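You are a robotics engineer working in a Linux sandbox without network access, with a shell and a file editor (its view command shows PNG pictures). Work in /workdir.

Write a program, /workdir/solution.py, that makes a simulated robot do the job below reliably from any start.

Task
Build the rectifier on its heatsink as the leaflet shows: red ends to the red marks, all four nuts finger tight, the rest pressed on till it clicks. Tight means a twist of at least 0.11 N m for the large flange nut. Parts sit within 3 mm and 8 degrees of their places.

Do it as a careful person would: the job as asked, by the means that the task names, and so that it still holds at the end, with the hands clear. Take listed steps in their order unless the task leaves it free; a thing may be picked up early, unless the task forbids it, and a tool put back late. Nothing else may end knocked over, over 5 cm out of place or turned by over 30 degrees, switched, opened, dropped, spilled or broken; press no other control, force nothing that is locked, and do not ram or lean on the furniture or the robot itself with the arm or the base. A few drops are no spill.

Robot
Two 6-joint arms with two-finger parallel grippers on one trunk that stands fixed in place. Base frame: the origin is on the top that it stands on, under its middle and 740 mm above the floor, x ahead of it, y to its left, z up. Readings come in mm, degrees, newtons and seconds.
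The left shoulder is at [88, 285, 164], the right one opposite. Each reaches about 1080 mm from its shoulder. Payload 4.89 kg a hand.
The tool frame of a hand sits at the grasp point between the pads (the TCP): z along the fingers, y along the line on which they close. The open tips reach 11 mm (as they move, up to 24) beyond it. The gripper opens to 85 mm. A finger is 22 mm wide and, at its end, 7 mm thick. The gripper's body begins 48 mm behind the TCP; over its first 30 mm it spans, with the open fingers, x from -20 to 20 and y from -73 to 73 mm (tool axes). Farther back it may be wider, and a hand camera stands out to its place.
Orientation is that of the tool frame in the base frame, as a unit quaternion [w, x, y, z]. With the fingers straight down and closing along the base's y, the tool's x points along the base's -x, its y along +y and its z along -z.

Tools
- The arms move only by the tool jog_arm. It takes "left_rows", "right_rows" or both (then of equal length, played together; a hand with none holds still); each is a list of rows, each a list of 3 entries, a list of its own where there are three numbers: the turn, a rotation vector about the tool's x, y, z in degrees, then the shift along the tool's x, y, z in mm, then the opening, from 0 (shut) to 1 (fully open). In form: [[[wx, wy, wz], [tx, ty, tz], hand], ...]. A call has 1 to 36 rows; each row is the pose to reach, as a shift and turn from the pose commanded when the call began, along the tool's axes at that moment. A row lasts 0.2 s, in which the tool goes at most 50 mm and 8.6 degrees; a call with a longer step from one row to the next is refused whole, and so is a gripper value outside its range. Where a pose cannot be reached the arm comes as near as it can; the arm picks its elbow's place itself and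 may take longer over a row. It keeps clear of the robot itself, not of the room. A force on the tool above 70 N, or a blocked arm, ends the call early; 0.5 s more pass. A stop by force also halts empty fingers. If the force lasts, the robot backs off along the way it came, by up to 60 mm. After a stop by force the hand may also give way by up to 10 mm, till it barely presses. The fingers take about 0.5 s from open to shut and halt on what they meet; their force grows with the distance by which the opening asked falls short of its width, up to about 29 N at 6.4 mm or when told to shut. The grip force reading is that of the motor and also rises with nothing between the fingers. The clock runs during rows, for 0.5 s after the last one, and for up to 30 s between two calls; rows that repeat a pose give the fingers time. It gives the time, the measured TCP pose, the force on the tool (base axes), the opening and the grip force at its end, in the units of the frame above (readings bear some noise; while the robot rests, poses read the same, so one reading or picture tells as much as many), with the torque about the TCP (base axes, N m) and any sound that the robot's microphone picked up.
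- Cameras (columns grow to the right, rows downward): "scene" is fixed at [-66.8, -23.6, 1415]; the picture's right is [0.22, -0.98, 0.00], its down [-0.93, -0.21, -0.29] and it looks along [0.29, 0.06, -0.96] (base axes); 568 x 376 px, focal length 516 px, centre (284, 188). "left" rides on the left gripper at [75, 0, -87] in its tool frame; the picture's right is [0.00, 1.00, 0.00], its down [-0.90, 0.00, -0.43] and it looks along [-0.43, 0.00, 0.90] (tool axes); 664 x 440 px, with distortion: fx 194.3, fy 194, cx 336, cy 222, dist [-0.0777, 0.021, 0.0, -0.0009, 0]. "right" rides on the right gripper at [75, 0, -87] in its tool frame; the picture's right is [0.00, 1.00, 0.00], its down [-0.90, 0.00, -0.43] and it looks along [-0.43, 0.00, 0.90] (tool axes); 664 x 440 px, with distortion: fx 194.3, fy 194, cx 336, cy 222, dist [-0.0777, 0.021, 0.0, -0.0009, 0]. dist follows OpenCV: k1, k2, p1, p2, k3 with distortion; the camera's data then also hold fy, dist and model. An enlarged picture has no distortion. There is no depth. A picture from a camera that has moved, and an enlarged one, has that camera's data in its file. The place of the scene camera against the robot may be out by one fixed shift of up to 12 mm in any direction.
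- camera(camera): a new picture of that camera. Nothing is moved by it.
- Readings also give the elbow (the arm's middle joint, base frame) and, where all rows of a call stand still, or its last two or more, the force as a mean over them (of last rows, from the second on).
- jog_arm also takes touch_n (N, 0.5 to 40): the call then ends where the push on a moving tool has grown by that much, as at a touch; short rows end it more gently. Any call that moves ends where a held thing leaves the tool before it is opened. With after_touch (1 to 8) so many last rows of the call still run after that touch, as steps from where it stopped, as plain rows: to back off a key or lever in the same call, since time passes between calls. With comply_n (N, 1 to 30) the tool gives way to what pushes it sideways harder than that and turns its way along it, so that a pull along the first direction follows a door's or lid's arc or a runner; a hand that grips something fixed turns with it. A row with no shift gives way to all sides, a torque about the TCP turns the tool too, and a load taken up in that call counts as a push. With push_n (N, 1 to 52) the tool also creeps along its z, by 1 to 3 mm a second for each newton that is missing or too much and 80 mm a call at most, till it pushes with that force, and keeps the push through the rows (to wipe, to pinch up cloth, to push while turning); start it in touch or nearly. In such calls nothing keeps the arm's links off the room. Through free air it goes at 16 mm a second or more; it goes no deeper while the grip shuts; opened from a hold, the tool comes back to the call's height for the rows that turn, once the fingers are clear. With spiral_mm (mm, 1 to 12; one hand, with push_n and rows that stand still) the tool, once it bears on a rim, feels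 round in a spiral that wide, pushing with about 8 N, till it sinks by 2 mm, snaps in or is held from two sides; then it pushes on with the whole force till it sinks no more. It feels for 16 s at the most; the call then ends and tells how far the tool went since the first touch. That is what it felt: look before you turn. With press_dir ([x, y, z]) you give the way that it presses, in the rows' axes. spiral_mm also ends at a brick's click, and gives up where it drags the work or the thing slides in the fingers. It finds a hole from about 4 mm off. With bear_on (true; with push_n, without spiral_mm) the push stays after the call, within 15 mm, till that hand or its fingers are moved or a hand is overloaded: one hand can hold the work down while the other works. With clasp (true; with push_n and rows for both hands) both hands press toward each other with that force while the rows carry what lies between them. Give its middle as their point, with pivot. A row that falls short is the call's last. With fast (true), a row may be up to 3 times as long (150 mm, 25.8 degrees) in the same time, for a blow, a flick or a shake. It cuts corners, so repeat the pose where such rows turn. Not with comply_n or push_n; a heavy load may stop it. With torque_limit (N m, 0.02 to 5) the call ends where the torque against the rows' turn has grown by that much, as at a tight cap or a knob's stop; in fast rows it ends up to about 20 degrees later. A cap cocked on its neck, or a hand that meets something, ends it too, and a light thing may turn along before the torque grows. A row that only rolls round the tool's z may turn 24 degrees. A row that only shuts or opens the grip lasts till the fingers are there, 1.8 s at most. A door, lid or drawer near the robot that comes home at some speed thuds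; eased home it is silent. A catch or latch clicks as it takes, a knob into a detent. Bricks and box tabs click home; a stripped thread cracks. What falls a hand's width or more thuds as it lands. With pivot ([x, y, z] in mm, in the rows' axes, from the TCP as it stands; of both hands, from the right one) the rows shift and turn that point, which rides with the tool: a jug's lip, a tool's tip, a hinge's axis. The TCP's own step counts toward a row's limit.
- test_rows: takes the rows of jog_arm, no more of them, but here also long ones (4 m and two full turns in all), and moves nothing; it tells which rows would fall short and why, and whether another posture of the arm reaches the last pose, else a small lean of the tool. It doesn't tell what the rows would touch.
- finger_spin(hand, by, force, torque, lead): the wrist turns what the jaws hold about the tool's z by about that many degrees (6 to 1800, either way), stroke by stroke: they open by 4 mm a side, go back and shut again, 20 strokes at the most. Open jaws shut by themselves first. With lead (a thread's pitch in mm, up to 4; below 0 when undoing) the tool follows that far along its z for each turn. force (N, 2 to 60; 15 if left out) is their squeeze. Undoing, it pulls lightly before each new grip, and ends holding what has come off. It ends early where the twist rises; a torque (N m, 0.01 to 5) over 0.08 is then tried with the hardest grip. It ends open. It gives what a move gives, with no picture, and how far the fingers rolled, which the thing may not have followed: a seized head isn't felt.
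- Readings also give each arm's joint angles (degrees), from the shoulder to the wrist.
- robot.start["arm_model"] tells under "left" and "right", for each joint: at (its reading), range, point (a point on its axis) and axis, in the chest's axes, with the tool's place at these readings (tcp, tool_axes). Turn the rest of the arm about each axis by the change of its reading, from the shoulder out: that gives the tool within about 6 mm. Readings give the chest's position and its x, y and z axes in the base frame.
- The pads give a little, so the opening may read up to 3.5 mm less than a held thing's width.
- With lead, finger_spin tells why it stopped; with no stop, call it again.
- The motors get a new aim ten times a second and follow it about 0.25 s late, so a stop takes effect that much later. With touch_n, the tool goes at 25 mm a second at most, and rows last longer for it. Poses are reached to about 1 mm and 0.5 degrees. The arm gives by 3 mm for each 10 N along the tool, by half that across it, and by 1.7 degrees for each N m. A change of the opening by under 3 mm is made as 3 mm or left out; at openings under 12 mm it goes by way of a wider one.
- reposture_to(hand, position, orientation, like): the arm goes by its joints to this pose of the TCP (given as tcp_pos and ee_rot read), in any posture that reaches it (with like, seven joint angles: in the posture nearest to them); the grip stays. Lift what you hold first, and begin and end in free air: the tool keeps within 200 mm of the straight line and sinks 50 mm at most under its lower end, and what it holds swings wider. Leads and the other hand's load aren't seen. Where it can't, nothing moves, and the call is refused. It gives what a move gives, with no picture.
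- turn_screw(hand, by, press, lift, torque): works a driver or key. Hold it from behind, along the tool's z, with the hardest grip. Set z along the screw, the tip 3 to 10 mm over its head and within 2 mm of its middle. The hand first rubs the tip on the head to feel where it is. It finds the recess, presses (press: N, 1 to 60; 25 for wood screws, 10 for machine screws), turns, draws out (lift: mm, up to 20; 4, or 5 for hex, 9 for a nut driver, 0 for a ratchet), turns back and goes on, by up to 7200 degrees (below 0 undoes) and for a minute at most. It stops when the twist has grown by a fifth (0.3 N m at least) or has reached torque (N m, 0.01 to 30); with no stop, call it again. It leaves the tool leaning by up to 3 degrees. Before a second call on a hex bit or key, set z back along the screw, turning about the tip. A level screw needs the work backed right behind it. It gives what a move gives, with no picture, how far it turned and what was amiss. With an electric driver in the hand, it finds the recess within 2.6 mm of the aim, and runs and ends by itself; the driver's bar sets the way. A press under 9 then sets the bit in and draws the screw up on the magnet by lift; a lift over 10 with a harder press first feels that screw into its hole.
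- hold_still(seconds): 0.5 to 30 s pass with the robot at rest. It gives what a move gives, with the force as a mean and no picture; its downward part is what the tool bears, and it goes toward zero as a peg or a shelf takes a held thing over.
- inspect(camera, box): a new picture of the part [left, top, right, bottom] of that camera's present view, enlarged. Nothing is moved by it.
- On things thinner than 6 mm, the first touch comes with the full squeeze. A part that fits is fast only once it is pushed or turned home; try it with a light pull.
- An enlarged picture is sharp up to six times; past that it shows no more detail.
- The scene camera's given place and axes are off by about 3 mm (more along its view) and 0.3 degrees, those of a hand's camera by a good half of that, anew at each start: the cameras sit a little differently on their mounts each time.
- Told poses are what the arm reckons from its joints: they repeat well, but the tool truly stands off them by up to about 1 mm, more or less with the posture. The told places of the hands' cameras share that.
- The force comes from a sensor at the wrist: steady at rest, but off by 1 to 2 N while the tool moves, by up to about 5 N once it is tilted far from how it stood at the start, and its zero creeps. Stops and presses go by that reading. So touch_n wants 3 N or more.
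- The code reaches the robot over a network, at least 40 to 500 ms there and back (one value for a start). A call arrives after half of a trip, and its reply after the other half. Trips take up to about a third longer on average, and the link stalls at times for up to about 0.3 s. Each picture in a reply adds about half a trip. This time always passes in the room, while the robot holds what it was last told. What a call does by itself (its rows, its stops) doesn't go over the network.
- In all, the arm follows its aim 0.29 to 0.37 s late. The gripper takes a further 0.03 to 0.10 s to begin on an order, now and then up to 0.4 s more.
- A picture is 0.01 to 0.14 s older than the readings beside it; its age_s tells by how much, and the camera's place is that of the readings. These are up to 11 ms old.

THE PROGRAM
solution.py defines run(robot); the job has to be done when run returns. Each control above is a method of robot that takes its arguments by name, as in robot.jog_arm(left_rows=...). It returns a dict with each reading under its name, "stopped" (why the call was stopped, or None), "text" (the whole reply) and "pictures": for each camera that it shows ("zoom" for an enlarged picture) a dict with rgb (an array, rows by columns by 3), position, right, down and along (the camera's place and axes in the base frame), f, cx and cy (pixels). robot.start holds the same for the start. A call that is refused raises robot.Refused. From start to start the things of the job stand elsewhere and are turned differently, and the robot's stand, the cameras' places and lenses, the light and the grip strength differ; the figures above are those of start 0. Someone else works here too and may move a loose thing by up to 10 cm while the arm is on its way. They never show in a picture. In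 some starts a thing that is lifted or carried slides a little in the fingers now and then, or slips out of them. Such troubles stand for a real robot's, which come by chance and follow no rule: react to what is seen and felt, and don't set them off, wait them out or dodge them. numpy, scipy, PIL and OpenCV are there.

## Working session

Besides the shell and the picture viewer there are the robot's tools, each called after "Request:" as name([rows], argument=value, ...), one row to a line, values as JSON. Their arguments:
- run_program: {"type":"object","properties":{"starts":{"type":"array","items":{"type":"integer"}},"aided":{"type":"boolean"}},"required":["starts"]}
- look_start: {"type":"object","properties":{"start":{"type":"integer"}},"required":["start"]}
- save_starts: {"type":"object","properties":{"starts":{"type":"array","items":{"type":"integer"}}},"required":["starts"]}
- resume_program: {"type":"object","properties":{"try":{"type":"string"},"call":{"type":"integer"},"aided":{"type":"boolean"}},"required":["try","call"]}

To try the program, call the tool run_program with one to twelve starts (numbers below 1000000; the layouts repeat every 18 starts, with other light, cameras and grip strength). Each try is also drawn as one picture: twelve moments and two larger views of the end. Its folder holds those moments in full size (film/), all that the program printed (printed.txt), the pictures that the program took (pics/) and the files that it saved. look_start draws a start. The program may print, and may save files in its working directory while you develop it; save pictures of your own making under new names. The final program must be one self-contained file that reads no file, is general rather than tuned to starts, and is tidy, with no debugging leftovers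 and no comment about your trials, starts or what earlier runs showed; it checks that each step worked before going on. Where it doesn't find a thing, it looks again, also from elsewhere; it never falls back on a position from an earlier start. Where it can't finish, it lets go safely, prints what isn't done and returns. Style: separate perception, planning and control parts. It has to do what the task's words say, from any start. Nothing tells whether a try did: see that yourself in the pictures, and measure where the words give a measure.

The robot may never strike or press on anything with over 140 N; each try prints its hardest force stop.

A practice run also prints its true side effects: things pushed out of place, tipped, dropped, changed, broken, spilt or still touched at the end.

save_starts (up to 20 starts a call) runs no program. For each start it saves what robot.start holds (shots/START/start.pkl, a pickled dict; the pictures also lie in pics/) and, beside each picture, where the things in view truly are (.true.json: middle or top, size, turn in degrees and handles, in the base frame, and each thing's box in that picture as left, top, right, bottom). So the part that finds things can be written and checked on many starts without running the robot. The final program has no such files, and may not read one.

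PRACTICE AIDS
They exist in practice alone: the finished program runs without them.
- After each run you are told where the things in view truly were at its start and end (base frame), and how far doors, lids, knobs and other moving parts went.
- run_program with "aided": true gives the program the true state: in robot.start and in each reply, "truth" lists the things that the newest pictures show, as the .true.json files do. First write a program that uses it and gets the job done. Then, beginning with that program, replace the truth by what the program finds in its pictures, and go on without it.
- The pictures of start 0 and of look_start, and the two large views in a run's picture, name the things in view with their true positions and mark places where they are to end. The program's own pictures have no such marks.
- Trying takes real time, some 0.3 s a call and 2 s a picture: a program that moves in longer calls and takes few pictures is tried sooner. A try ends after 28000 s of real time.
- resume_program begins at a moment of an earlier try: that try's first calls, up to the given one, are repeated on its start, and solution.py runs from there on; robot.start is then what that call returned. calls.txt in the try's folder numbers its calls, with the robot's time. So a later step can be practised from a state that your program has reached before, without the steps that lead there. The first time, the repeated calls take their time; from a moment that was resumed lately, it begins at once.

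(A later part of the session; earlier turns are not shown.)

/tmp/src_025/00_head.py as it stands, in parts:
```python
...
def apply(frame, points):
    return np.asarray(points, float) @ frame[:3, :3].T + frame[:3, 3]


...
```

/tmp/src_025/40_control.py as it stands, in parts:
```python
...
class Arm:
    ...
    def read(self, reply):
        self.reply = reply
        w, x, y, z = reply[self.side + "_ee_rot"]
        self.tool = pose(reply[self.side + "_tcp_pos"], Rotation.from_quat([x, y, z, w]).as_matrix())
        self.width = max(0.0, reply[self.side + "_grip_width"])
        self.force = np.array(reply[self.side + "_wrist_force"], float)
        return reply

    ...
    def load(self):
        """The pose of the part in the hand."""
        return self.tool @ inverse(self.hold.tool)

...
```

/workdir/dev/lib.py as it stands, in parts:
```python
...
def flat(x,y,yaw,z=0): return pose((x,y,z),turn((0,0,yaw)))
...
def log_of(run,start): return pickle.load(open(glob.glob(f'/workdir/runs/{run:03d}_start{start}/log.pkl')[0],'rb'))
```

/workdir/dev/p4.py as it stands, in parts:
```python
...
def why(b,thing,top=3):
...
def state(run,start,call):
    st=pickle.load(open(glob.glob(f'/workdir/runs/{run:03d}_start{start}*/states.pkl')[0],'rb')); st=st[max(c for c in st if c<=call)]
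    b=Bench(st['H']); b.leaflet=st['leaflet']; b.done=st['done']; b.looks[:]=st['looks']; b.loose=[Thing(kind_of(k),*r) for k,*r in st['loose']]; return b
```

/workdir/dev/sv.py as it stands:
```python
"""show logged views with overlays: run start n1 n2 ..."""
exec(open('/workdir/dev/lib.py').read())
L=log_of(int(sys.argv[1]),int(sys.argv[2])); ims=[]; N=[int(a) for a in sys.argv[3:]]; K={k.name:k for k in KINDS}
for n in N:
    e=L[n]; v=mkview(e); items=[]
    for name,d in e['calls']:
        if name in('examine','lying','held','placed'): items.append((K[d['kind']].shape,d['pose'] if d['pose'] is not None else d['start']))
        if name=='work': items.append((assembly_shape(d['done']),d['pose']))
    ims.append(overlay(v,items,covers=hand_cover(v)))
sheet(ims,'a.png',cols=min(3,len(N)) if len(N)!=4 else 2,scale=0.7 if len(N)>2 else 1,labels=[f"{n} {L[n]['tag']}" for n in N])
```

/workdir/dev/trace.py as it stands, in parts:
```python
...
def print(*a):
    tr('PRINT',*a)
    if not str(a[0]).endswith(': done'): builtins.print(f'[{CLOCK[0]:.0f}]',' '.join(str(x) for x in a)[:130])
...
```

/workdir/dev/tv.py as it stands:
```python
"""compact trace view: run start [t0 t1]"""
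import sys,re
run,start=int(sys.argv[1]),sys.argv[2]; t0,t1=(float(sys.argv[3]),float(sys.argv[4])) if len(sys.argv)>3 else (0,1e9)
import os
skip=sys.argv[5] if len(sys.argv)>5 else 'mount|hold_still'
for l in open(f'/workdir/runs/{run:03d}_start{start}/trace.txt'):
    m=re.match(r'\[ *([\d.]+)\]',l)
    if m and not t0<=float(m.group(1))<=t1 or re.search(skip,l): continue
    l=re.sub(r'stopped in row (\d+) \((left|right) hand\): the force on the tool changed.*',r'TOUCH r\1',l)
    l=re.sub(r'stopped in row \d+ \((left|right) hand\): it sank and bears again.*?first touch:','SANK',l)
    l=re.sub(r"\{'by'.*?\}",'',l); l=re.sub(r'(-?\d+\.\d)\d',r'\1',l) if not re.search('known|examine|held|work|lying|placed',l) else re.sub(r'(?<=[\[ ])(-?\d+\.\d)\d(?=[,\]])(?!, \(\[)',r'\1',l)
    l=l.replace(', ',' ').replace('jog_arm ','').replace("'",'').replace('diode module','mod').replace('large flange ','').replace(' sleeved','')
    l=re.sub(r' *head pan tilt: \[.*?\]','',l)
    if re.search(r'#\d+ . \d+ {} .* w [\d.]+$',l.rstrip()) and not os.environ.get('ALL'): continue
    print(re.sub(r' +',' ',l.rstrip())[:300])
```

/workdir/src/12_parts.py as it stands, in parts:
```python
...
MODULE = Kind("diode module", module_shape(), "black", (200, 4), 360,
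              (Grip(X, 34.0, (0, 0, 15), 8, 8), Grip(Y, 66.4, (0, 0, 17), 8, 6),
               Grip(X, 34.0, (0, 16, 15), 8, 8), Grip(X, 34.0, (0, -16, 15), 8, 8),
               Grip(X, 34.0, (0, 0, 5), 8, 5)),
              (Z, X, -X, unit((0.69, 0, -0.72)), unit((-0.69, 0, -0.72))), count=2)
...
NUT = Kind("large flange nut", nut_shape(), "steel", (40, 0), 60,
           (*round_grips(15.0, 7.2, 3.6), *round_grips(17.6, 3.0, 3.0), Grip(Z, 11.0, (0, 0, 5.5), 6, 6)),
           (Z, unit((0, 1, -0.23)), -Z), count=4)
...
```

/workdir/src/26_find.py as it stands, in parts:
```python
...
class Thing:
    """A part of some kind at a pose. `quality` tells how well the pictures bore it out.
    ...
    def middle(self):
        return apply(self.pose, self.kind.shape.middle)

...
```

```bash
cd /workdir; python3 dev/tv.py 026 86 850 1200 | cut -c1-220 | head -150
```

```text
[ 851.6] work 191 1.0 17 ([-0.0 0.6 -0.0] [0.0 -0.0 -0.0]) [314.5 -74.2 46.5]
[ 851.6] SEARCH [190 191] nut [314.3 85.8 7.0] ([312.6 87.5 6.4] up [0.9 0.1 -0.1])
[ 851.6] == attempt nut 3 after call 534
[ 851.6] move nut 3 nut [312.6 87.5 6.4] right park 0 grip 9 open 34 cost 14.8 lean 11 [333.7 169.7 5.6]
[ 858.3] move nut 3 nut [312.6 87.5 6.4] right park 0 grip 9 open 34 cost 14.5 lean 11 [333.7 169.7 5.6]
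[ 860.5] lying 192 0.98 ([0.5 -0.6 0.8] [-0.1 0.3 -0.1])
[ 863.1] #539 r 3 {touch_n: 7.0} [313.9 81.3 31.2] F [-0.5 -1.0 0.8] w 33.6
[ 865.6] #541 r 3 {} [313.6 81.2 83.9] F [0.3 -2.0 0.3] w 0.0 stopped in row 3 (right hand): the held thing left the tool; the commanded pose is now the
[ 865.6] PRINT nut 3: the part has left the fingers
[ 866.6] == attempt nut 3 after call 542
[ 869.7] plan view 193 right [164.4 44.4 390.0] 0 [ 34. -414.] [494. 266.] 6
[ 869.7] known sens0.84@182,-22 rest0.95@409,161 boot0.88@335,-313 nut0.88@274,-247t180 nut0.73@320,81t103 leaflet [502.4 -84.0] unseen 0.23
[ 869.7] move nut 3 nut [320.4 80.8 7.5] right park 0 grip 6 open 34 cost 4.0 lean 2 [438.1 -10.3 8.2]
[ 878.3] examine 200 nut [320.4 80.8 7.5] (0.74 ([-0.8 -0.2 -0.0] [0.0 -0.0 1.1]) up [0.0 0.9 -0.2])
[ 878.3] move nut 3 nut [319.5 80.6 7.5] right park 0 grip 6 open 34 cost 3.7 lean 2 [438.1 -10.3 8.2]
[ 883.0] lying 201 0.65 ([0.6 -0.3 -0.0] [0.0 -0.0 -1.0])
[ 885.7] #556 r 3 {touch_n: 7.0} [322.1 82.4 32.4] F [-0.9 -0.7 1.4] w 33.9
[ 888.2] #558 r 3 {} [322.5 82.6 95.8] F [-1.7 -1.2 0.8] w 0.0 stopped in row 3 (right hand): the held thing left the tool; the commanded pose is now the
[ 888.2] PRINT nut 3: the part has left the fingers
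[ 888.2] == attempt nut 3 after call 558
[ 891.0] plan view 202 right [383.6 44.6 390.3] 0 [ 134. -234.] [494. 266.] 4
[ 891.0] known boot0.88@335,-313 nut0.88@274,-247t180 rest0.94@409,160 sens0.82@182,-22 nut0.69@311,59t103 leaflet [502.4 -84.0] unseen 0.23
[ 891.0] move nut 3 nut [311.2 59.1 7.5] right park 0 grip 12 open 27 cost 9.6 lean 13 [430.5 -37.9 8.2]
[ 903.5] examine 207 nut [311.2 59.1 7.5] (0.68 ([1.9 -0.1 0.0] [0.0 0.0 -3.6]) up [-0.0 0.9 -0.2])
[ 908.0] work 208 0.78 257 ([0.0 0.5 -0.2] [-0.0 -0.0 0.1]) [314.5 -74.4 46.3]
[ 910.1] work 209 0.86 132 ([-0.7 0.6 -0.0] [-0.0 -0.0 -0.4]) [313.7 -74.3 46.4]
[ 910.1] SEARCH [208 209] nut [311.2 59.1 7.5] ([312.1 59.8 7.1] up [0.9 0.1 -0.1])
[ 910.1] == attempt nut 3 after call 570
[ 910.1] move nut 3 nut [312.1 59.8 7.1] right park 0 grip 12 open 27 cost 10.5 lean 24 [437.0 -38.7 8.2]
[ 921.4] move nut 3 nut [312.1 59.8 7.1] right park 0 grip 12 open 27 cost 10.1 lean 24 [437.0 -38.7 8.2]
[ 927.8] lying 210 0.86 ([0.5 -0.3 0.3] [0.1 0.2 -0.0])
[ 930.8] #575 r 5 {touch_n: 7.0} [312.1 69.8 30.2] F [-1.4 0.2 1.2] w 26.9
[ 933.4] held 211 0.94 ([0.2 0.1 -0.1] [0.1 -0.0 -0.1])
[ 940.6] #581 r 8 {touch_n: 4.0} [432.3 -29.1 32.2] F [-0.1 0.2 2.6] w 10.8 TOUCH r8
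[ 943.5] == attempt nut 3 after call 583
[ 943.5] move nut 3 nut [273.5 -247.2 5.4] left park 0 grip 6 open 34 cost 13.2 lean 30 [394.4 -249.5 10.7]
[ 954.5] examine 212 nut [273.5 -247.2 5.4] (0.97 ([-0.1 -0.3 0.0] [-0.0 -0.0 35.6]) up [0.0 -0.0 -1.0])
[ 954.5] move nut 3 nut [273.4 -247.5 5.5] left park 0 grip 6 open 34 cost 11.4 lean 30 [394.4 -249.5 10.7]
[ 958.4] lying 213 1.0 ([-0.2 -0.6 0.0] [0.0 -0.0 0.2])
[ 961.2] #591 l 4 {touch_n: 7.0} [278.0 -254.6 29.2] F [1.0 -0.7 -0.5] w 33.6
[ 963.8] held 214 0.98 ([0.3 0.0 0.1] [0.0 -0.0 -0.0])
[ 971.5] #597 l 9 {touch_n: 4.0} [394.2 -238.8 27.8] F [0.0 -0.2 2.0] w 17.5 TOUCH r9
[ 974.5] == attempt nut 3 after call 599
[ 978.4] plan view 215 left [384.2 -194.4 390.1] 0 [ 75. -534.] [575. 266.] 6
[ 978.4] known rest0.94@409,160 nut0.95@434,-34t103 sens0.85@180,-22 boot0.96@334,-314 nut0.70@393,-250t103 leaflet [502.4 -84.0] unseen 0.25
[ 978.4] move nut 3 nut [434.3 -34.1 6.9] left park 0 grip 10 open 34 cost 13.6 lean 13 [416.2 62.5 5.6]
[ 983.9] examine 222 nut [434.3 -34.1 6.9] (0.81 ([-4.3 -1.2 0.5] [27.3 -51.5 9.6]) up [-0.0 0.9 -0.2])
[ 983.9] move nut 3 nut [430.0 -35.3 7.5] left park 0 grip 6 open 25 cost 15.4 lean 13 [317.0 88.5 5.7]
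[ 988.6] lying 223 0.62 ([0.3 -0.5 -0.0] [0.0 0.0 -0.1])
[ 991.3] #614 l 3 {touch_n: 7.0} [429.1 -33.4 32.1] F [0.4 0.1 1.4] w 24.8
[ 994.6] PRINT nut 3: the fingers did not close on the nut
[ 996.2] == attempt nut 3 after call 617
[ 996.2] move nut 3 nut [392.6 -250.1 7.5] left park 0 grip 6 open 34 cost 11.1 lean 28 [310.4 85.8 5.7]
[1000.9] examine 224 nut [392.6 -250.1 7.5] (0.62 ([2.8 -1.0 -0.0] [0.0 0.0 3.1]) up [-0.0 0.9 -0.2])
[1005.5] work 225 0.0 0 ([0.0 0.0 0.0] [0.0 0.0 0.0]) [314.5 -74.9 46.5]
[1007.6] work 226 0.0 0 ([0.0 0.0 0.0] [0.0 0.0 0.0]) [314.5 -74.9 46.5]
[1007.6] SEARCH [225 226] nut [392.6 -250.1 7.5] ([395.1 -251.2 8.3] up [0.9 0.1 -0.1])
[1007.6] == attempt nut 3 after call 623
[1007.6] move nut 3 nut [395.1 -251.2 8.3] left park 0 grip 3 open 31 cost 12.0 lean 11 [310.4 85.3 5.6]
[1014.7] move nut 3 nut [395.1 -251.2 8.3] left park 0 grip 3 open 31 cost 11.3 lean 11 [310.4 85.3 5.6]
[1016.2] lying 227 0.93 ([0.9 0.3 -0.0] [0.1 0.0 -0.0])
[1018.8] #628 l 3 {touch_n: 7.0} [396.9 -264.7 31.1] F [0.7 -0.5 -0.3] w 31.1
[1021.6] PRINT nut 3: the fingers did not close on the nut
[1023.9] == attempt nut 3 after call 632
[1023.9] move nut 3 nut [396.1 -250.8 8.2] right park 0 grip 3 open 31 cost 13.4 lean 39 [430.5 -94.6 5.5]
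[1035.9] move nut 3 nut [396.1 -250.8 8.2] right park 0 grip 3 open 31 cost 11.4 lean 39 [430.5 -94.6 5.5]
[1038.5] lying 228 0.79 ([1.8 0.4 -0.0] [-0.2 0.2 -2.8])
[1041.1] #640 r 3 {touch_n: 7.0} [397.4 -264.9 29.5] F [0.5 -3.9 2.0] w 31.5
[1045.0] PRINT nut 3: the fingers did not close on the nut
[1047.2] == attempt nut 3 after call 644
[1047.2] move nut 3 nut [397.9 -250.4 8.1] right park 0 grip 3 open 31 cost 12.7 lean 11 [311.2 88.1 5.6]
[1049.8] move nut 3 nut [397.9 -250.4 8.1] right park 0 grip 3 open 31 cost 12.5 lean 11 [311.2 88.1 5.6]
[1051.4] lying 229 0.25 ([-0.4 1.4 -0.2] [0.1 -0.1 -0.6])
[1051.4] PRINT nut 3: the nut has moved
[1052.8] == attempt nut 3 after call 648
[1056.9] plan view 230 right [274.7 -314.9 390.1] 0 [ 95. -434.] [555. 86.] 4
[1056.9] known rest0.94@409,160 sens0.90@182,-22 boot0.93@336,-313 nut0.84@437,-37t103 nut0.73@396,-249t103 leaflet [502.4 -84.0] unseen 0.22
[1056.9] move nut 3 nut [436.7 -37.3 7.5] right park 0 grip 6 open 29 cost 12.0 lean 13 [411.5 68.6 5.6]
[1063.1] examine 235 nut [436.7 -37.3 7.5] (0.65 ([0.9 -0.0 -0.0] [-0.0 0.0 1.7]) up [0.0 0.9 -0.2])
[1067.7] work 236 0.0 0 ([0.0 0.0 0.0] [0.0 0.0 0.0]) [314.5 -74.9 46.5]
[1069.8] work 237 0.0 0 ([0.0 0.0 0.0] [0.0 0.0 0.0]) [314.5 -74.9 46.5]
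[1069.8] SEARCH [236 237] nut [436.7 -37.3 7.5] ([437.0 -37.1 8.1] up [0.6 0.7 -0.1])
[1069.8] == attempt nut 3 after call 660
[1069.8] move nut 3 nut [437.0 -37.1 8.1] right park 0 grip 5 open 31 cost 11.6 lean 11 [411.2 68.2 5.6]
[1077.4] move nut 3 nut [437.0 -37.1 8.1] right park 0 grip 5 open 31 cost 11.0 lean 11 [411.2 68.2 5.6]
[1079.1] lying 238 0.95 ([1.3 -0.6 0.0] [0.4 0.3 -0.1])
[1081.7] #665 r 3 {touch_n: 7.0} [438.3 -24.4 31.2] F [-1.4 -0.5 1.7] w 31.1
[1084.9] PRINT nut 3: the fingers did not close on the nut
[1087.1] == attempt nut 3 after call 669
[1087.1] move nut 3 nut [438.4 -37.8 8.1] right park 0 grip 5 open 31 cost 12.0 lean 39 [311.2 88.1 5.6]
[1090.2] move nut 3 nut [438.4 -37.8 8.1] right park 0 grip 5 open 31 cost 11.9 lean 39 [311.2 88.1 5.6]
[1092.3] lying 239 0.87 ([0.2 0.7 -0.0] [-0.1 0.0 0.0])
[1094.9] #674 r 3 {touch_n: 7.0} [439.3 -25.9 31.6] F [-2.2 1.0 1.2] w 30.8
[1097.8] PRINT nut 3: the fingers did not close on the nut
[1099.4] == attempt nut 3 after call 677
[1099.4] move nut 3 nut [438.6 -37.0 8.0] right park 0 grip 5 open 31 cost 12.4 lean 11 [416.7 68.9 5.6]
[1107.0] move nut 3 nut [438.6 -37.0 8.0] right park 0 grip 5 open 31 cost 11.3 lean 11 [416.7 68.9 5.6]
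[1108.7] lying 240 0.27 ([-0.4 -1.2 0.2] [0.3 0.0 1.0])
[1108.7] PRINT nut 3: the nut has moved
[1110.1] == attempt nut 3 after call 682
[1115.2] plan view 241 right [274.1 44.6 389.5] 0 [ 34. -414.] [574. 126.] 4
[1115.2] known rest0.94@409,160 sens0.90@182,-22 boot0.93@336,-313 nut0.75@396,-248t103 nut0.73@439,-42t103 leaflet [502.4 -84.0] unseen 0.19
[1115.2] move nut 3 nut [395.8 -248.1 7.5] right park 0 grip 6 open 34 cost 11.8 lean 28 [334.4 -238.0 5.5]
[1121.7] examine 246 nut [395.8 -248.1 7.5] (0.76 ([0.3 -0.1 0.0] [-0.0 0.0 0.9]) up [0.0 0.9 -0.2])
[1121.7] move nut 3 nut [396.2 -248.2 7.6] right park 0 grip 6 open 34 cost 11.5 lean 28 [334.4 -238.0 5.5]
[1124.8] lying 247 0.63 ([0.5 -0.0 -0.0] [-0.0 0.0 0.0])
[1127.4] #695 r 3 {touch_n: 7.0} [394.4 -257.1 29.3] F [0.5 -2.9 2.3] w 33.6
[1130.2] held 248 0.68 ([-0.4 0.0 -0.1] [-0.0 -0.5 0.2])
[1141.8] #702 r 9 {touch_n: 4.0} [334.2 -247.8 27.7] F [0.6 -3.4 1.2] w 16.4 TOUCH r9
[1144.2] == attempt nut 3 after call 704
[1148.5] plan view 249 right [275.3 -196.0 390.3] 0 [ 154. -414.] [574. 126.] 4
[1148.5] known rest0.94@409,160 boot0.93@336,-313 sens0.90@182,-22 nut0.72@437,-42t103 nut0.77@333,-239 leaflet [502.4 -84.0] unseen 0.23
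[1148.5] move nut 3 nut [333.0 -239.1 5.5] right park 0 grip 2 open 31 cost 0.1 lean 0 final
[1152.6] examine 254 nut [333.0 -239.1 5.5] (0.95 ([0.3 -0.2 -0.0] [-0.0 -0.0 -4.0]) up [0.0 -0.0 1.0])
[1152.6] move nut 3 nut [333.3 -239.4 5.4] right park 0 grip 2 open 31 cost 0.1 lean 0 final
[1155.2] lying 255 0.92 ([-0.0 0.2 -0.0] [-0.0 -0.0 -0.1])
[1158.1] #717 r 4 {touch_n: 7.0} [333.8 -239.2 28.9] F [-0.7 -1.3 1.6] w 31.1
[1160.7] held 256 0.94 ([-0.1 -0.0 -0.2] [-0.0 -0.1 -0.0])
[1162.9] #721 r 9 {} [294.8 -280.8 103.3] F [0.5 -3.0 1.0] w 12.9 right hand out of reach approached as far as the arm can: row 6 (row 6: the arm would meet the robots body; short by 5.0 mm and 5.0 degrees)
[1165.7] DROP nut 3 bench [327.8 -272.7 84.6]
[1168.7] PRINT nut 3: the part has left the fingers
[1168.7] == attempt nut 3 after call 724
[1172.6] plan view 257 right [164.3 -195.6 390.3] 0 [ 154. -454.] [ 515. -114.] 4
[1172.6] known rest0.94@409,160 boot0.93@336,-313 sens0.90@182,-22 nut0.72@437,-42t103 nut0.88@276,-196t103 leaflet [502.4 -84.0] unseen 0.25
[1172.6] move nut 3 nut [437.4 -41.8 7.5] right park 0 grip 6 open 29 cost 12.4 lean 13 [317.0 88.5 5.7]
[1182.9] examine 262 nut [437.4 -41.8 7.5] (0.76 ([0.9 1.3 -0.0] [0.0 0.0 -1.2]) up [-0.0 0.9 -0.2])
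[1182.9] move nut 3 nut [438.4 -40.5 7.5] right park 0 grip 6 open 29 cost 12.0 lean 13 [317.0 88.5 5.7]
[1186.7] lying 263 0.62 ([-0.1 0.0 -0.1] [0.0 0.0 -0.7])
[1189.4] #737 r 3 {touch_n: 7.0} [437.0 -37.8 32.5] F [-0.8 -0.8 1.4] w 28.7
[1192.2] PRINT nut 3: the fingers did not close on the nut
[1192.2] PRINT Giving up (nut 3 did not work out). Not done: nut 3 nut 4 terminal boot current sensor.
```

```bash
cd /workdir; python3 dev/sv.py 26 86 192 201 210 223 227 238 247 248 211; python3 - <<'E'
exec(open('/workdir/dev/lib.py').read())
L=log_of(26,86)
for n in (192,210,227,228,238,239):
    d=[d for name,d in L[n]['calls'] if name=='lying'][0]; T=d['pose']
    pts=apply(T,NUT.shape.hull); print(n,T[2,:3],apply(T,NUT.shape.middle),'low',pts[:,2].min())
    print([ (t['name'],t['centre'],t.get('size')) for t in (L[n]['truth'] or []) if 'nut' in t['name']])
E
```

```text
192 [ 0.98  0.13 -0.14] [313.18  86.91   7.3 ] low -0.8453598675147891
[('large flange nut', [295.0, -111.0, 87.0], [18.0, 18.0, 11.0]), ('large flange nut', [313.0, 87.0, 8.0], [18.0, 18.0, 11.0]), ('large flange nut', [335.0, -39.0, 87.0], [18.0, 18.0, 11.0]), ('large flange nut', [274.0, -248.0, 6.0], [18.0, 18.0, 11.0])]
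210 [ 0.98  0.13 -0.14] [312.73  59.55   7.52] low -0.6103478668727433
[('large flange nut', [295.0, -111.0, 87.0], [18.0, 18.0, 11.0]), ('large flange nut', [313.0, 59.0, 8.0], [18.0, 18.0, 11.0]), ('large flange nut', [335.0, -39.0, 87.0], [18.0, 18.0, 11.0]), ('large flange nut', [274.0, -248.0, 6.0], [18.0, 18.0, 11.0])]
227 [ 0.98  0.13 -0.14] [ 396.12 -250.84    8.21] low 0.06030987937905152
[('large flange nut', [295.0, -111.0, 87.0], [18.0, 18.0, 11.0]), ('large flange nut', [438.0, -38.0, 8.0], [18.0, 18.0, 11.0]), ('large flange nut', [335.0, -39.0, 87.0], [18.0, 18.0, 11.0]), ('large flange nut', [397.0, -251.0, 8.0], [18.0, 18.0, 11.0])]
228 [ 0.98  0.13 -0.14] [ 397.97 -250.44    8.12] low -0.009092503067464008
[('large flange nut', [295.0, -111.0, 87.0], [18.0, 18.0, 11.0]), ('large flange nut', [438.0, -38.0, 8.0], [18.0, 18.0, 11.0]), ('large flange nut', [335.0, -39.0, 87.0], [18.0, 18.0, 11.0]), ('large flange nut', [398.0, -251.0, 8.0], [18.0, 18.0, 11.0])]
238 [ 0.6   0.79 -0.14] [438.47 -37.8    8.14] low -0.00217808980229961
[('large flange nut', [295.0, -111.0, 87.0], [18.0, 18.0, 11.0]), ('large flange nut', [438.0, -38.0, 8.0], [18.0, 18.0, 11.0]), ('large flange nut', [335.0, -39.0, 87.0], [18.0, 18.0, 11.0]), ('large flange nut', [397.0, -249.0, 8.0], [18.0, 18.0, 11.0])]
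239 [ 0.6   0.79 -0.14] [438.69 -37.07   8.08] low -0.06820562432179855
[('large flange nut', [295.0, -111.0, 87.0], [18.0, 18.0, 11.0]), ('large flange nut', [438.0, -38.0, 8.0], [18.0, 18.0, 11.0]), ('large flange nut', [335.0, -39.0, 87.0], [18.0, 18.0, 11.0]), ('large flange nut', [397.0, -249.0, 8.0], [18.0, 18.0, 11.0])]
```

View /workdir/v/a.png

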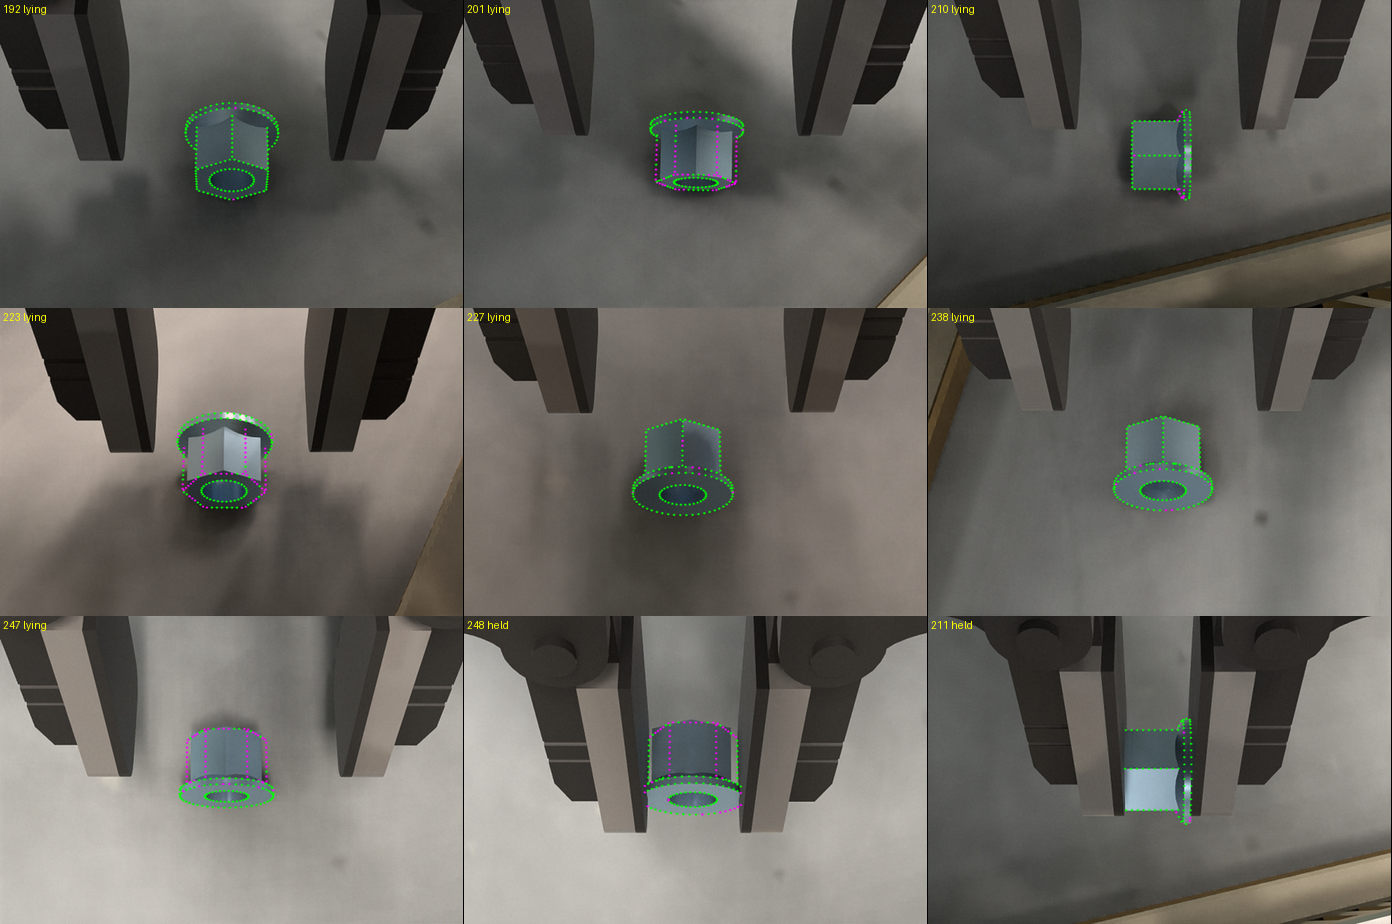

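```bash
cd /workdir; ls runs/026_start86 | head; grep -n "" runs/026_start86/calls.txt | sed -n '538,542p;555,558p;626,632p;640,643p' | cut -c1-330
```

```text
calls.txt
film
film.png
log.pkl
pics
printed.txt
solution.py
states.pkl
trace.txt
538:538 861.7 s jog_arm
539:539 863.1 s jog_arm
540:540 864.3 s jog_arm
541:541 865.6 s jog_arm
542:542 866.6 s jog_arm
555:555 884.3 s jog_arm
556:556 885.7 s jog_arm
557:557 886.9 s jog_arm
558:558 888.2 s jog_arm
626:626 1016.3 s inspect
627:627 1017.4 s jog_arm
628:628 1018.8 s jog_arm
629:629 1020.0 s jog_arm
630:630 1021.6 s jog_arm
631:631 1022.9 s jog_arm
632:632 1023.9 s jog_arm
640:640 1041.1 s jog_arm
641:641 1042.5 s jog_arm
642:642 1045.0 s jog_arm
643:643 1046.2 s jog_arm
```

```bash
cd /workdir; python3 dev/tv.py 026 85 0 400 | grep -v "plan view" | cut -c1-200 | head -40; python3 dev/tv.py 026 75 | grep -n "no way" | head -3; cat dev/p1.py | head -30
```

```text
[ 19.4] known red0.88@335,335 blac0.85@450,23 modu0.92@97,-118 modu0.89@155,139 rest0.94@361,210 capa0.82@368,-173 sens0.84@412,-301 boot0.91@276,-201 nut0.89@440,-215 nut0.83@243,-364 nut0.89@401,9 s
[ 28.7] known modu0.92@97,-118 red0.88@336,335 blac0.85@449,23 modu0.88@156,139 rest0.92@361,210 capa0.80@368,-173 sens0.85@412,-302 boot0.90@276,-201 nut0.90@440,-215 nut0.84@243,-364 nut0.88@401,9 n
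[ 28.7] == attempt first mod after call 36
[ 28.7] move first mod mod [155.7 139.1 18.2] right park 0 grip 0 open 50 cost 0.3 lean 0 final
[ 40.6] examine 23 mod [155.7 139.1 18.2] (0.84 ([-0.3 -0.3 0.1] [-0.1 0.1 -0.1]) up [0.0 -0.0 1.0])
[ 40.6] move first mod mod [155.3 138.7 18.3] right park 0 grip 0 open 50 cost 0.2 lean 0 final
[ 42.7] lying 24 0.81 ([-0.4 0.2 0.2] [-0.0 0.1 0.0])
[ 46.0] #42 r 6 {touch_n: 7.0} [154.8 139.3 31.3] F [0.1 -0.1 0.9] w 50.5
[ 49.2] held 25 0.77 ([-0.0 -0.0 0.0] [-0.1 0.4 -0.2])
[ 52.3] DROP first mod bench [116.3 -6.9 91.0]
[ 55.2] PRINT first mod: the part has left the fingers
[ 55.2] == attempt first mod after call 48
[ 58.2] known modu0.92@97,-118 capa0.80@368,-173 sens0.85@412,-302 boot0.90@276,-201 nut0.90@440,-215 nut0.84@243,-364 nut0.92@28,-224 swit0.72@435,-135 blac0.87@450,23 red0.88@335,335 modu0.84@117,-7
[ 58.2] move first mod mod [97.4 -117.9 18.1] right park 0 grip 0 open 50 cost 0.5 lean 0 final
[ 66.6] examine 33 mod [97.4 -117.9 18.1] (0.88 ([-0.2 -0.1 0.2] [-0.1 -0.4 0.0]) up [0.0 0.0 1.0])
[ 66.6] move first mod mod [97.1 -118.0 18.4] right park 0 grip 0 open 50 cost 0.1 lean 0 final
[ 68.7] lying 34 0.79 ([0.0 -0.3 -0.1] [-0.0 0.0 0.0])
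[ 72.0] #62 r 6 {touch_n: 7.0} [97.6 -118.2 30.1] F [-0.7 -0.1 1.2] w 50.2
[ 75.3] held 35 0.74 ([0.0 -0.0 0.2] [0.0 0.1 -0.0])
[ 77.9] work 36 0.95 845 ([-0.1 -0.3 0.5] [0.0 -0.0 0.0]) [265.4 -24.9 46.6]
[ 77.9] held 37 0.78 ([-0.0 0.0 0.2] [-0.0 0.3 -0.0])
[ 79.4] held 38 0.8 ([-0.0 -0.0 -0.0] [-0.0 -0.0 -0.0])
[ 79.4] work 38 0.95 576 ([-0.1 0.0 -0.2] [-0.0 -0.0 0.0]) [265.2 -24.8 46.4]
[ 89.9] #73 r 3 {push_n: 28.0 spiral_mm: 3} [264.5 -61.0 76.4] F [-1.0 -0.7 2.3] w 33.8 SANK [-0.8 -0.4 -1.1] heard: snap
[ 92.3] PRINT first mod: done
[ 92.3] == attempt second mod after call 75
[ 92.3] PRINT second mod: no way to take the mod
[ 92.3] == attempt second mod after call 75
[ 106.2] known nut0.90@440,-215 red0.88@335,335 rest0.95@361,210 nut0.93@401,9 blac0.85@450,23 modu0.81@117,-7 capa0.80@368,-173 sens0.86@412,-302 boot0.91@276,-201 nut0.82@243,-364 nut0.92@28,-224 sw
[ 106.2] PRINT second mod: no way to take the mod
[ 106.2] == attempt second mod after call 86
[ 123.9] known nut0.90@440,-215 red0.88@335,335 rest0.95@361,210 nut0.93@401,9 blac0.85@450,23 capa0.80@368,-173 sens0.86@412,-302 boot0.91@276,-201 nut0.82@243,-364 nut0.92@28,-224 swit0.72@435,-135 
[ 123.9] PRINT second mod: no way to take the mod
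[ 123.9] == attempt second mod after call 90
[ 142.1] known nut0.90@440,-215 red0.88@335,335 rest0.95@361,210 nut0.93@401,9 blac0.85@450,23 capa0.80@368,-173 sens0.86@412,-302 boot0.91@276,-201 nut0.82@243,-364 nut0.92@28,-224 swit0.72@435,-135 
[ 147.2] work 55 0.91 1459 ([-0.1 -0.4 -0.0] [-0.0 0.0 -0.0]) [265.1 -25.3 46.4]
[ 149.3] work 56 0.85 1568 ([0.0 -0.1 0.0] [0.0 -0.0 -0.0]) [265.2 -25.0 46.5]
[ 149.3] SEARCH [55 56] mod [265.2 -24.8 58.4] None
[ 169.6] known nut0.90@440,-215 sens0.86@412,-302 boot0.91@276,-201 nut0.82@243,-364 nut0.92@28,-224 swit0.72@435,-135 modu0.55@117,-7 blac0.87@450,23 red0.88@336,334 rest0.95@361,210 capa0.84@369,-17
[ 189.7] work 67 0.96 782 ([0.0 -0.4 -0.0] [-0.0 0.0 -0.0]) [265.3 -25.3 46.4]
179:[ 501.1] PRINT black link: no way to take the black link
183:[ 510.8] PRINT black link: no way to take the black link
187:[ 520.1] PRINT black link: no way to take the black link
"""offline planning over the layouts with true poses"""
exec(open('/workdir/dev/lib.py').read())
st=pickle.load(open('/workdir/shots/0/start.pkl','rb'))
LK={s:Linkage(st['arm_model'][s],np.array(st['chest position'])) for s in ('left','right')}
def spheres(PP): return np.vstack([MAST]+[np.vstack(LK[s].spheres(LK[s].posture(p.tool))[:3]) for s,p in zip(('right','left'),PP)])
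import os
def layout(n):
    f=f'/workdir/dev/cache_{n}.pkl'
    if not os.path.exists(f):
        PP=plans(36+n); F=[Finder(p,spheres(PP)) for p in PP]; H=max([x for x in [f.heatsink() for f in F] if x],key=lambda x:x.count*x.share).pose
        b=Bench(H)
        for x in F: b.leaflet_finder.add(x)
        b.leaflet=b.leaflet_finder.best()
        for p in PP:
            x=Finder(p,spheres(PP),b.fixtures()); x.keep_to(b.outline)
            for t in x.parts(): b.add(t)
        for k in KINDS:
            for t in truth(n):
                if t['name']==k.name and len(b.known(k))<k.count and all(np.linalg.norm(o.middle[:2]-t['centre'][:2])>25 for o in b.known(k)):
                    print('   from truth',k.name,t['centre']); b.loose.append(Thing(k,true_pose(t,k),0.7))
        pickle.dump((H,b.leaflet,[(t.kind.name,t.pose,t.quality) for t in b.loose]),open(f,'wb'))
    H,L,things=pickle.load(open(f,'rb')); b=Bench(H); b.leaflet=L; b.looks[:]=1
    b.loose=[Thing(kind_of(k),p,q) for k,p,q in things]
    return b
def simulate(b,verbose=True):
    active,posture='right',LK['right'].posture(pose((275,-60,390),pointing_down(0))); out=[]; ok=True
    for step in STEPS:
        for attempt in range(5):
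            t0=time.time(); P=Planner(b,LK,active,posture); known=b.known(step.kind)
            if not known: out.append(step.name+' UNKNOWN'); break
```

```bash
cd /workdir; sed -n 30,70p dev/p1.py; cat > dev/p5.py <<'E'
exec(open('/workdir/dev/p4.py').read())
b=state(26,85,48)
t=[t for t in b.loose if t.kind is MODULE and abs(t.middle[0]-117)<5][0]
b.loose=[o for o in b.loose if o.kind is not MODULE or o is t]
why(b,t,6)
st=pickle.load(open('/workdir/runs/026_start75/states.pkl','rb'))
L=log_of(26,75)
import re
for c in sorted(st):
    for k,p,q,s in st[c]['loose']:
        if 'black' in k and p[0,3]<160: print(c,k,p[:3,3],p[2,:3],q)
E
python3 dev/p5.py;  python3 dev/tv.py 026 75 470 505 | cut -c1-250
```

```text
            if not known: out.append(step.name+' UNKNOWN'); break
            thing=known[0]; m=P.direct(thing,step) or P.relay(thing,step); tag=''
            if m is None: thing,m=P.clear_away(thing); tag='CLEAR '
            if m is None: out.append(f'{step.name} NO PLAN {known[0].middle.round()} {time.time()-t0:.0f}s'); b.loose.remove(known[0]); ok=False; break
            lk=LK[m.side]; e=Space(lk,P.room,P.parked[m.side,m.parking]); l=Space(lk,P.room,P.parked[m.side,m.parking],m.hold.load)
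            G=thing.pose@m.hold.tool; E=m.goal@m.hold.tool
            start=posture if m.side==active else PARKING[0]; flags=''
            if m.side!=active and Space(LK[active],P.room,P.parked[active,0]).path(posture,PARKING[m.parking]) is None: flags+=' NOPARK'
            if e.path(start,lk.posture(e.hover(G,-G[:3,2],60))) is None: flags+=' NOPATH1'
            if l.path(lk.posture(l.hover(G,Z,40)),lk.posture(l.hover(E,Z,40))) is None: flags+=' NOPATH2'
            ok&=not flags
            active,posture=m.side,lk.posture(e.hover(E,-E[:3,2],60))
            lean=angle_between(G[:3,2],-Z); dt=time.time()-t0; gi=step.kind.grips.index(m.hold.grip) if thing.kind is step.kind else 0
            out.append(f"{tag}{step.name.split()[-1][:3]}:{m.side[0]}{m.cost:.0f}"+(f'g{gi}' if gi and not step.kind.round else '')+(f'p{m.parking}' if m.parking else '')+(f'L{lean:.0f}' if lean>3 else '')+('' if m.final else f'>relay{thing.middle[:2].round()}{m.goal[:2,3].round()}')+(f'({dt:.0f}s)' if dt>2 else '')+flags)
            b.loose.remove(thing)
            if m.final: break
            b.loose.append(Thing(thing.kind,m.goal,0.95))
        else: ok=False
        b.done+=1
    return ok,' '.join(out)
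if __name__=='__main__':
    for n in [int(a) for a in sys.argv[1:]] or range(18):
        print(n,*simulate(layout(n)),flush=True)
[ 470.7] work 133 0.84 1446 ([-0.3 -0.0 -0.0] [-0.0 0.0 -0.1]) [315.0 -74.7 45.8]
[ 470.7] held 134 0.88 ([-0.0 0.0 0.0] [-0.1 0.0 0.0])
[ 472.3] held 135 0.88 ([0.0 -0.0 0.0] [-0.0 -0.0 -0.0])
[ 472.3] work 135 0.82 1463 ([0.1 -0.0 0.2] [-0.0 -0.0 0.0]) [315.1 -74.7 46.1]
[ 476.4] #324 l 10 {touch_n: 4.0} [295.7 -159.3 98.9] F [-0.2 0.9 3.6] w 24.0
[ 478.8] work 136 0.73 2084 ([-0.3 -0.0 -0.1] [-0.0 0.0 -0.0]) [314.7 -74.8 46.0]
[ 478.8] placed 136 0.91 ([0.0 0.1 0.7] [0.0 -0.0 0.2])
[ 478.8] PRINT red link: done
[ 478.8] == attempt black link after call 327
[ 478.8] move black link black link [448.6 289.6 21.1] left park 0 grip 1 open 40 cost 1.5 lean 0 final
[ 483.7] examine 137 black link [448.6 289.6 21.1] (0.88 ([0.6 -0.6 0.0] [-0.0 -0.1 0.0]) up [0.0 0.0 1.0])
[ 483.7] move black link black link [449.3 289.0 21.2] left park 0 grip 1 open 40 cost 1.2 lean 0 final
[ 485.6] lying 138 0.89 ([-0.1 0.0 0.3] [-0.0 0.1 -0.0])
[ 488.7] #333 l 5 {touch_n: 7.0} [384.0 273.2 28.0] F [-0.1 0.1 0.7] w 40.4
[ 491.3] held 139 0.8 ([0.1 0.2 0.0] [0.0 -0.1 -0.1])
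[ 495.7] DROP black link over work [292.9 -108.8 125.2]
[ 498.7] PRINT black link: the part has left the fingers
[ 498.7] == attempt black link after call 339
[ 501.1] plan view 140 left [164.5 -75.1 389.6] 0 [ 14. -474.] [495. 346.] 6
[ 501.1] known rest0.95@410,159 boot0.94@390,-292 nut0.87@496,-158 blac0.80@105,-68 sens0.85@435,-127 nut0.88@477,-80 nut0.86@287,-327 nut0.87@360,-245 leaflet [532.5 -74.2] unseen 0.18
[ 501.1] PRINT black link: no way to take the black link
[ 501.1] == attempt black link after call 347Traceback (most recent call last):
  File "/workdir/dev/p5.py", line 3, in <module>
    t=[t for t in b.loose if t.kind is MODULE and abs(t.middle[0]-117)<5][0]
      ~~~~~~~~~~~~~~~~~~~~~~~~~~~~~~~~~~~~~~~~~~~~~~~~~~~~~~~~~~~~~~~~~~~^^^
IndexError: list index out of range
```

```bash
cd /workdir; python3 dev/sv.py 26 75 140; cp v/a.png v/b.png;  cat > dev/p5.py <<'E'
exec(open('/workdir/dev/p4.py').read())
b=state(26,85,48)
L=log_of(26,85)
print([t for t in L[40]['truth'] if 'module' in t['name']])
b.loose=[o for o in b.loose if o.kind is not MODULE]
t=Thing(MODULE,flat(117,-7,-45)); b.loose.append(t)
why(b,t,6)
t.pose=flat(117,-7,45); why(b,t,6)
L=log_of(26,75)
print([t for t in L[141]['truth'] if 'link' in t['name']])
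E
python3 dev/p5.py
```

```text
[{'name': 'diode module', 'centre': [116.0, -7.0, 18.0], 'size': [34.0, 94.0, 36.0], 'yaw': -45.0, 'tilt': 0, 'foot_top_z': [0.0, 37.0]}, {'name': 'diode module', 'centre': [265.0, -61.0, 64.0], 'size': [34.0, 94.0, 36.0], 'yaw': -90.0, 'tilt': 0, 'foot_top_z': [46.0, 83.0]}]
   heatsink [266. -25.] thing [117.  -7.  18.] 45 652 ok 0
      -7.4 left 4 1 -15 [111.  -1. 112. 287.  53.] 7.0 0 15
      -7.4 right 0 1 -30 [275.  -1. 125. 225.  53.] 3.0 0 30
      -7.4 left 4 -1 15 [111.  -1. 112. 277.  53.] 7.0 0 15
      -7.4 right 0 -1 30 [275.  -1. 125. 225.  53.] 7.0 0 30
      -7.4 left 2 -1 30 [131.  -1.  85. 297.  53.] 6.6 0 30
      -7.4 right 2 1 0 [326.  -1. 117. 252.  53.] 7.0 0 0
   heatsink [266. -25.] thing [117.  -7.  18.] 135 652 ok 0
      -14.7 left 0 1 15 [100.  -9. 122. 229.  53.] 7.0 0 15
      -14.7 left 0 -1 -15 [100.  -9. 122. 229.  53.] 7.0 0 15
      -14.7 left 2 1 45 [103.  -9. 127. 202.  52.] 1.5 0 45
      -14.7 right 3 -1 0 [326.  -9. 108. 290.  53.] 7.0 0 0
      -14.7 right 3 1 0 [326.  -9. 117. 272.  53.] 7.0 0 0
      -14.7 left 1 -1 -15 [108.  -9. 116. 277.  53.] 7.0 0 15
[{'name': 'red sleeved link', 'centre': [295.0, -93.0, 93.0], 'size': [140.0, 24.0, 42.0], 'yaw': -90.0, 'tilt': 0, 'foot_top_z': [72.0, 114.0]}, {'name': 'black sleeved link', 'centre': [105.0, -67.0, 21.0], 'size': [140.0, 24.0, 42.0], 'yaw': -7.0, 'tilt': 0, 'foot_top_z': [0.0, 42.0]}]
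```

View /workdir/v/b.png

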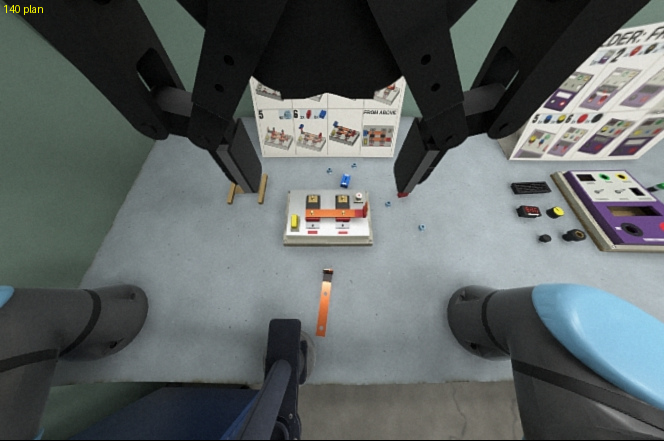

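```bash
cd /workdir; cat dev/ed.py; cat dev/h_nut.py; cat dev/build.py; cat dev/s3.py
```

```text
def sub(f,a,b,n=1):
    p='/workdir/src/'+f if not f.startswith('dev/') else '/workdir/'+f
    s=open(p).read(); assert s.count(a)==n,(f,a,s.count(a)); open(p,'w').write(s.replace(a,b))
def between(f,a,b,new):
    p='/workdir/src/'+f if not f.startswith('dev/') else '/workdir/'+f
    s=open(p).read(); assert s.count(a)==1,(f,a,s.count(a)); i=s.index(a); j=s.index(b,i+1) if b else len(s)
    open(p,'w').write(s[:i]+new+s[j:])
def HOOK(job):
    for a in job.crew.arms.values(): a.mount_share=0
    cases=iter([(1,0,120),(-1,0,120),(0,1,60),(0,-1,30)])
    def screw_on(step,aim):
        arm=job.arm; dx,dy,roll=next(cases); tr('CASE',dx,dy,roll,'posture',f2(arm.posture))
        for off in (3.0,2.5,2.0,1.6,1.2,0.8,0):
            a2=lambda h: shifted(aim(h),np.array([dx,dy,0])*off)
            arm.move(a2(step.entry+4))
            t=arm.feel(a2(step.entry-4),step=1.5); h0=arm.tool[2,3]-a2(0)[2,3]
            start=arm.aim.copy(); axis=apply(start@inverse(arm.hold.tool),np.zeros(3))
            arm.jog([nudged(start,np.r_[0,0,0,-Z*a],axis) for a in np.arange(7.5,roll+1,7.5)],push_n=4.0)
            h1=arm.tool[2,3]-a2(0)[2,3]; low=arm.tool.copy()
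            caught=arm.feel(shifted(arm.aim,Z*4),3.0,1.0)
            tr('OFF',off,'touch',t,round(h0,1),round(h1,1),'caught',caught,'rose',round(arm.tool[2,3]-low[2,3],1),f2(arm.force),'roll',round(arm.posture[5]))
            if caught: break
            job.check_hold(job.look_at_load())
        z0=arm.tool.copy(); arm.press(4.0); arm.hold=None; total=0
        angle,tight=arm.spin(450,TIGHT); tr('spun',angle,tight,f2(arm.tool[:3,3]-z0[:3,3]))
        job.crew.back_out(60)
        view=arm.look_at(apply(job.bench.place(step),NUT.shape.hull),20)
        fit_placed(view,NUT,shifted(job.bench.place(step),Z*5.8),job.bench.fitted())
    job.screw_on=screw_on
    for step in STEPS[job.bench.done:10]:
        job.persist(step.name,functools.partial(job.attempt,step)); job.bench.done+=1
import glob,sys
src=''.join(open(f).read() for f in sorted(glob.glob('/workdir/src/*.py')))
for extra in sys.argv[1:]: src+='\n\n'+open(extra).read()
src=src.rstrip()+'\n'
compile(src,'solution.py','exec')
open('/workdir/solution.py','w').write(src)
print(len(src.split('\n')),'lines')
exec(open('/workdir/dev/s1.py').read().split("if __name__")[0])
import sys
start=pickle.load(open('/workdir/shots/1/start.pkl','rb'))
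links={s:Linkage(start['arm_model'][s],np.array(start['chest position'])) for s in('left','right')}
ims=[];labs=[]
for s,a,kind,bench,views,spheres,T in samples(tuple(int(x) for x in sys.argv[1:])):
    bench.heatsink=fit_work(views[0],bench.done,bench.heatsink,[],4.0).pose; bench.looks[:]=1
    for v in views: align(v,bench)
    S=[Search(v,sp,bench,kind,apply(bench.heatsink,Z*15),110) for v,sp in zip(views,spheres)]
    t=find_stray(S)
    if not t: print(s,a,kind.name,'none'); continue
    bench.add(t); step=[st for st in STEPS[bench.done:] if st.kind is kind][0]
    t0=time.time(); P=Planner(bench,links,'right',np.array([0,300,300,0,0,0.]))
    m=P.direct(t,step) or P.relay(t,step)
    print(s,a,kind.name.split()[-1][:5],'done',bench.done,np.round(err(kind,t.pose,T)),'col',np.round([x.support(t.pose)[1] for x in S],2),'at',apply(inverse(bench.heatsink),t.middle).round(),m and (m.side,round(m.cost,1),m.final,'lean',round(angle_between((t.pose@m.hold.tool)[:3,2],-Z))),f'{time.time()-t0:.0f}s',flush=True)
    ims.append(overlay(views[0],[(kind.shape,t.pose)])); labs.append(f'{s} {a} {bool(m)}')
sheet(ims,f's3_{sys.argv[1]}.png',cols=4,scale=0.5,labels=labs)
```

```bash
cd /workdir; python3 dev/tv.py 026 73 | grep -n -i "swit" | grep -v "known" | cut -c1-170 | sed -n 1,40p; python3 dev/sv.py 26 73 109 110 111 132 133 134
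```

```text
99:[ 324.6] == attempt thermal switch after call 209
100:[ 324.6] move thermal switch thermal switch [264.3 -258.5 9.6] right park 0 grip 4 open 32 cost 1.7 lean 0 final
101:[ 328.9] examine 89 thermal switch [264.3 -258.5 9.6] (0.84 ([-1.2 1.7 0.0] [0.0 -0.0 1.6]) up [0.0 0.0 1.0])
102:[ 328.9] move thermal switch thermal switch [263.1 -256.7 9.7] right park 0 grip 4 open 32 cost 1.6 lean 0 final
106:[ 341.0] DROP thermal switch bench [340.1 -132.1 91.0]
107:[ 344.2] PRINT thermal switch: the part has left the fingers
108:[ 344.2] == attempt thermal switch after call 221
113:[ 354.4] SEARCH [97 98] thermal switch [313.7 24.9 57.4] None
118:[ 374.1] SEARCH [109 110] thermal switch [333.5 -129.2 12.0] ([339.3 -156.1 6.2] up [-0.0 -0.1 0.9])
119:[ 374.1] move thermal switch thermal switch [339.3 -156.1 6.2] right park 0 grip 0 open 32 cost 1.8 lean 8 final
120:[ 382.9] move thermal switch thermal switch [339.3 -156.1 6.2] right park 0 grip 0 open 32 cost 1.3 lean 8 final
122:[ 384.3] PRINT thermal switch: the thermal switch has moved
123:[ 386.0] == attempt thermal switch after call 250
128:[ 398.6] SEARCH [117 118] thermal switch [313.7 24.9 57.4] None
133:[ 419.0] SEARCH [132 133] thermal switch [333.5 -129.2 12.0] ([339.1 -156.8 8.6] up [-0.0 -0.2 -0.9])
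134:[ 419.0] move thermal switch thermal switch [339.1 -156.8 8.6] right park 0 grip 0 open 32 cost 4.7 lean 14 [395.5 -133.8 19.0]
135:[ 432.2] move thermal switch thermal switch [339.1 -156.8 8.6] right park 0 grip 0 open 32 cost 4.3 lean 14 [395.5 -133.8 19.0]
137:[ 437.0] PRINT thermal switch: the thermal switch has moved
138:[ 438.7] == attempt thermal switch after call 282
143:[ 450.0] SEARCH [140 141] thermal switch [313.7 24.9 57.4] None
148:[ 470.4] SEARCH [155 156] thermal switch [333.5 -129.2 12.0] ([339.9 -156.2 5.6] up [0.0 -0.1 0.9])
149:[ 470.4] move thermal switch thermal switch [339.9 -156.2 5.6] right park 0 grip 0 open 32 cost 2.0 lean 9 final
150:[ 479.7] move thermal switch thermal switch [339.9 -156.2 5.6] right park 0 grip 0 open 32 cost 1.4 lean 9 final
152:[ 481.0] PRINT thermal switch: the thermal switch has moved
153:[ 482.4] == attempt thermal switch after call 314
158:[ 492.9] SEARCH [163 164] thermal switch [313.7 24.9 57.4] None
163:[ 508.5] SEARCH [170 171] thermal switch [333.5 -129.2 12.0] ([339.6 -150.4 8.9] up [0.5 -0.1 0.8])
164:[ 508.5] move thermal switch thermal switch [339.6 -150.4 8.9] right park 0 grip 3 open 32 cost 4.7 lean 31 final
165:[ 517.8] move thermal switch thermal switch [339.6 -150.4 8.9] right park 0 grip 3 open 32 cost 4.4 lean 31 final
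167:[ 519.1] PRINT thermal switch: the thermal switch has moved
168:[ 520.8] == attempt thermal switch after call 338
173:[ 532.1] SEARCH [178 179] thermal switch [313.7 24.9 57.4] None
178:[ 549.2] SEARCH [185 186] thermal switch [333.5 -129.2 12.0] ([339.5 -156.0 5.7] up [0.1 -0.0 -0.9])
183:[ 571.8] SEARCH [200 201] thermal switch [313.7 24.9 57.4] None
188:[ 598.1] SEARCH [209 210] thermal switch [333.5 -129.2 12.0] ([340.2 -155.4 5.6] up [0.0 0.0 -1.0])
189:[ 598.1] move thermal switch thermal switch [340.2 -155.4 5.6] left park 0 grip 4 open 23 cost 17.6 lean 11 [421.1 -119.0 16.9]
190:[ 607.4] move thermal switch thermal switch [340.2 -155.4 5.6] left park 0 grip 4 open 23 cost 17.5 lean 11 [421.1 -119.0 16.9]
192:[ 610.0] PRINT thermal switch: the thermal switch has moved
193:[ 611.6] == attempt thermal switch after call 393
198:[ 622.6] SEARCH [217 218] thermal switch [313.7 24.9 57.4] None
```

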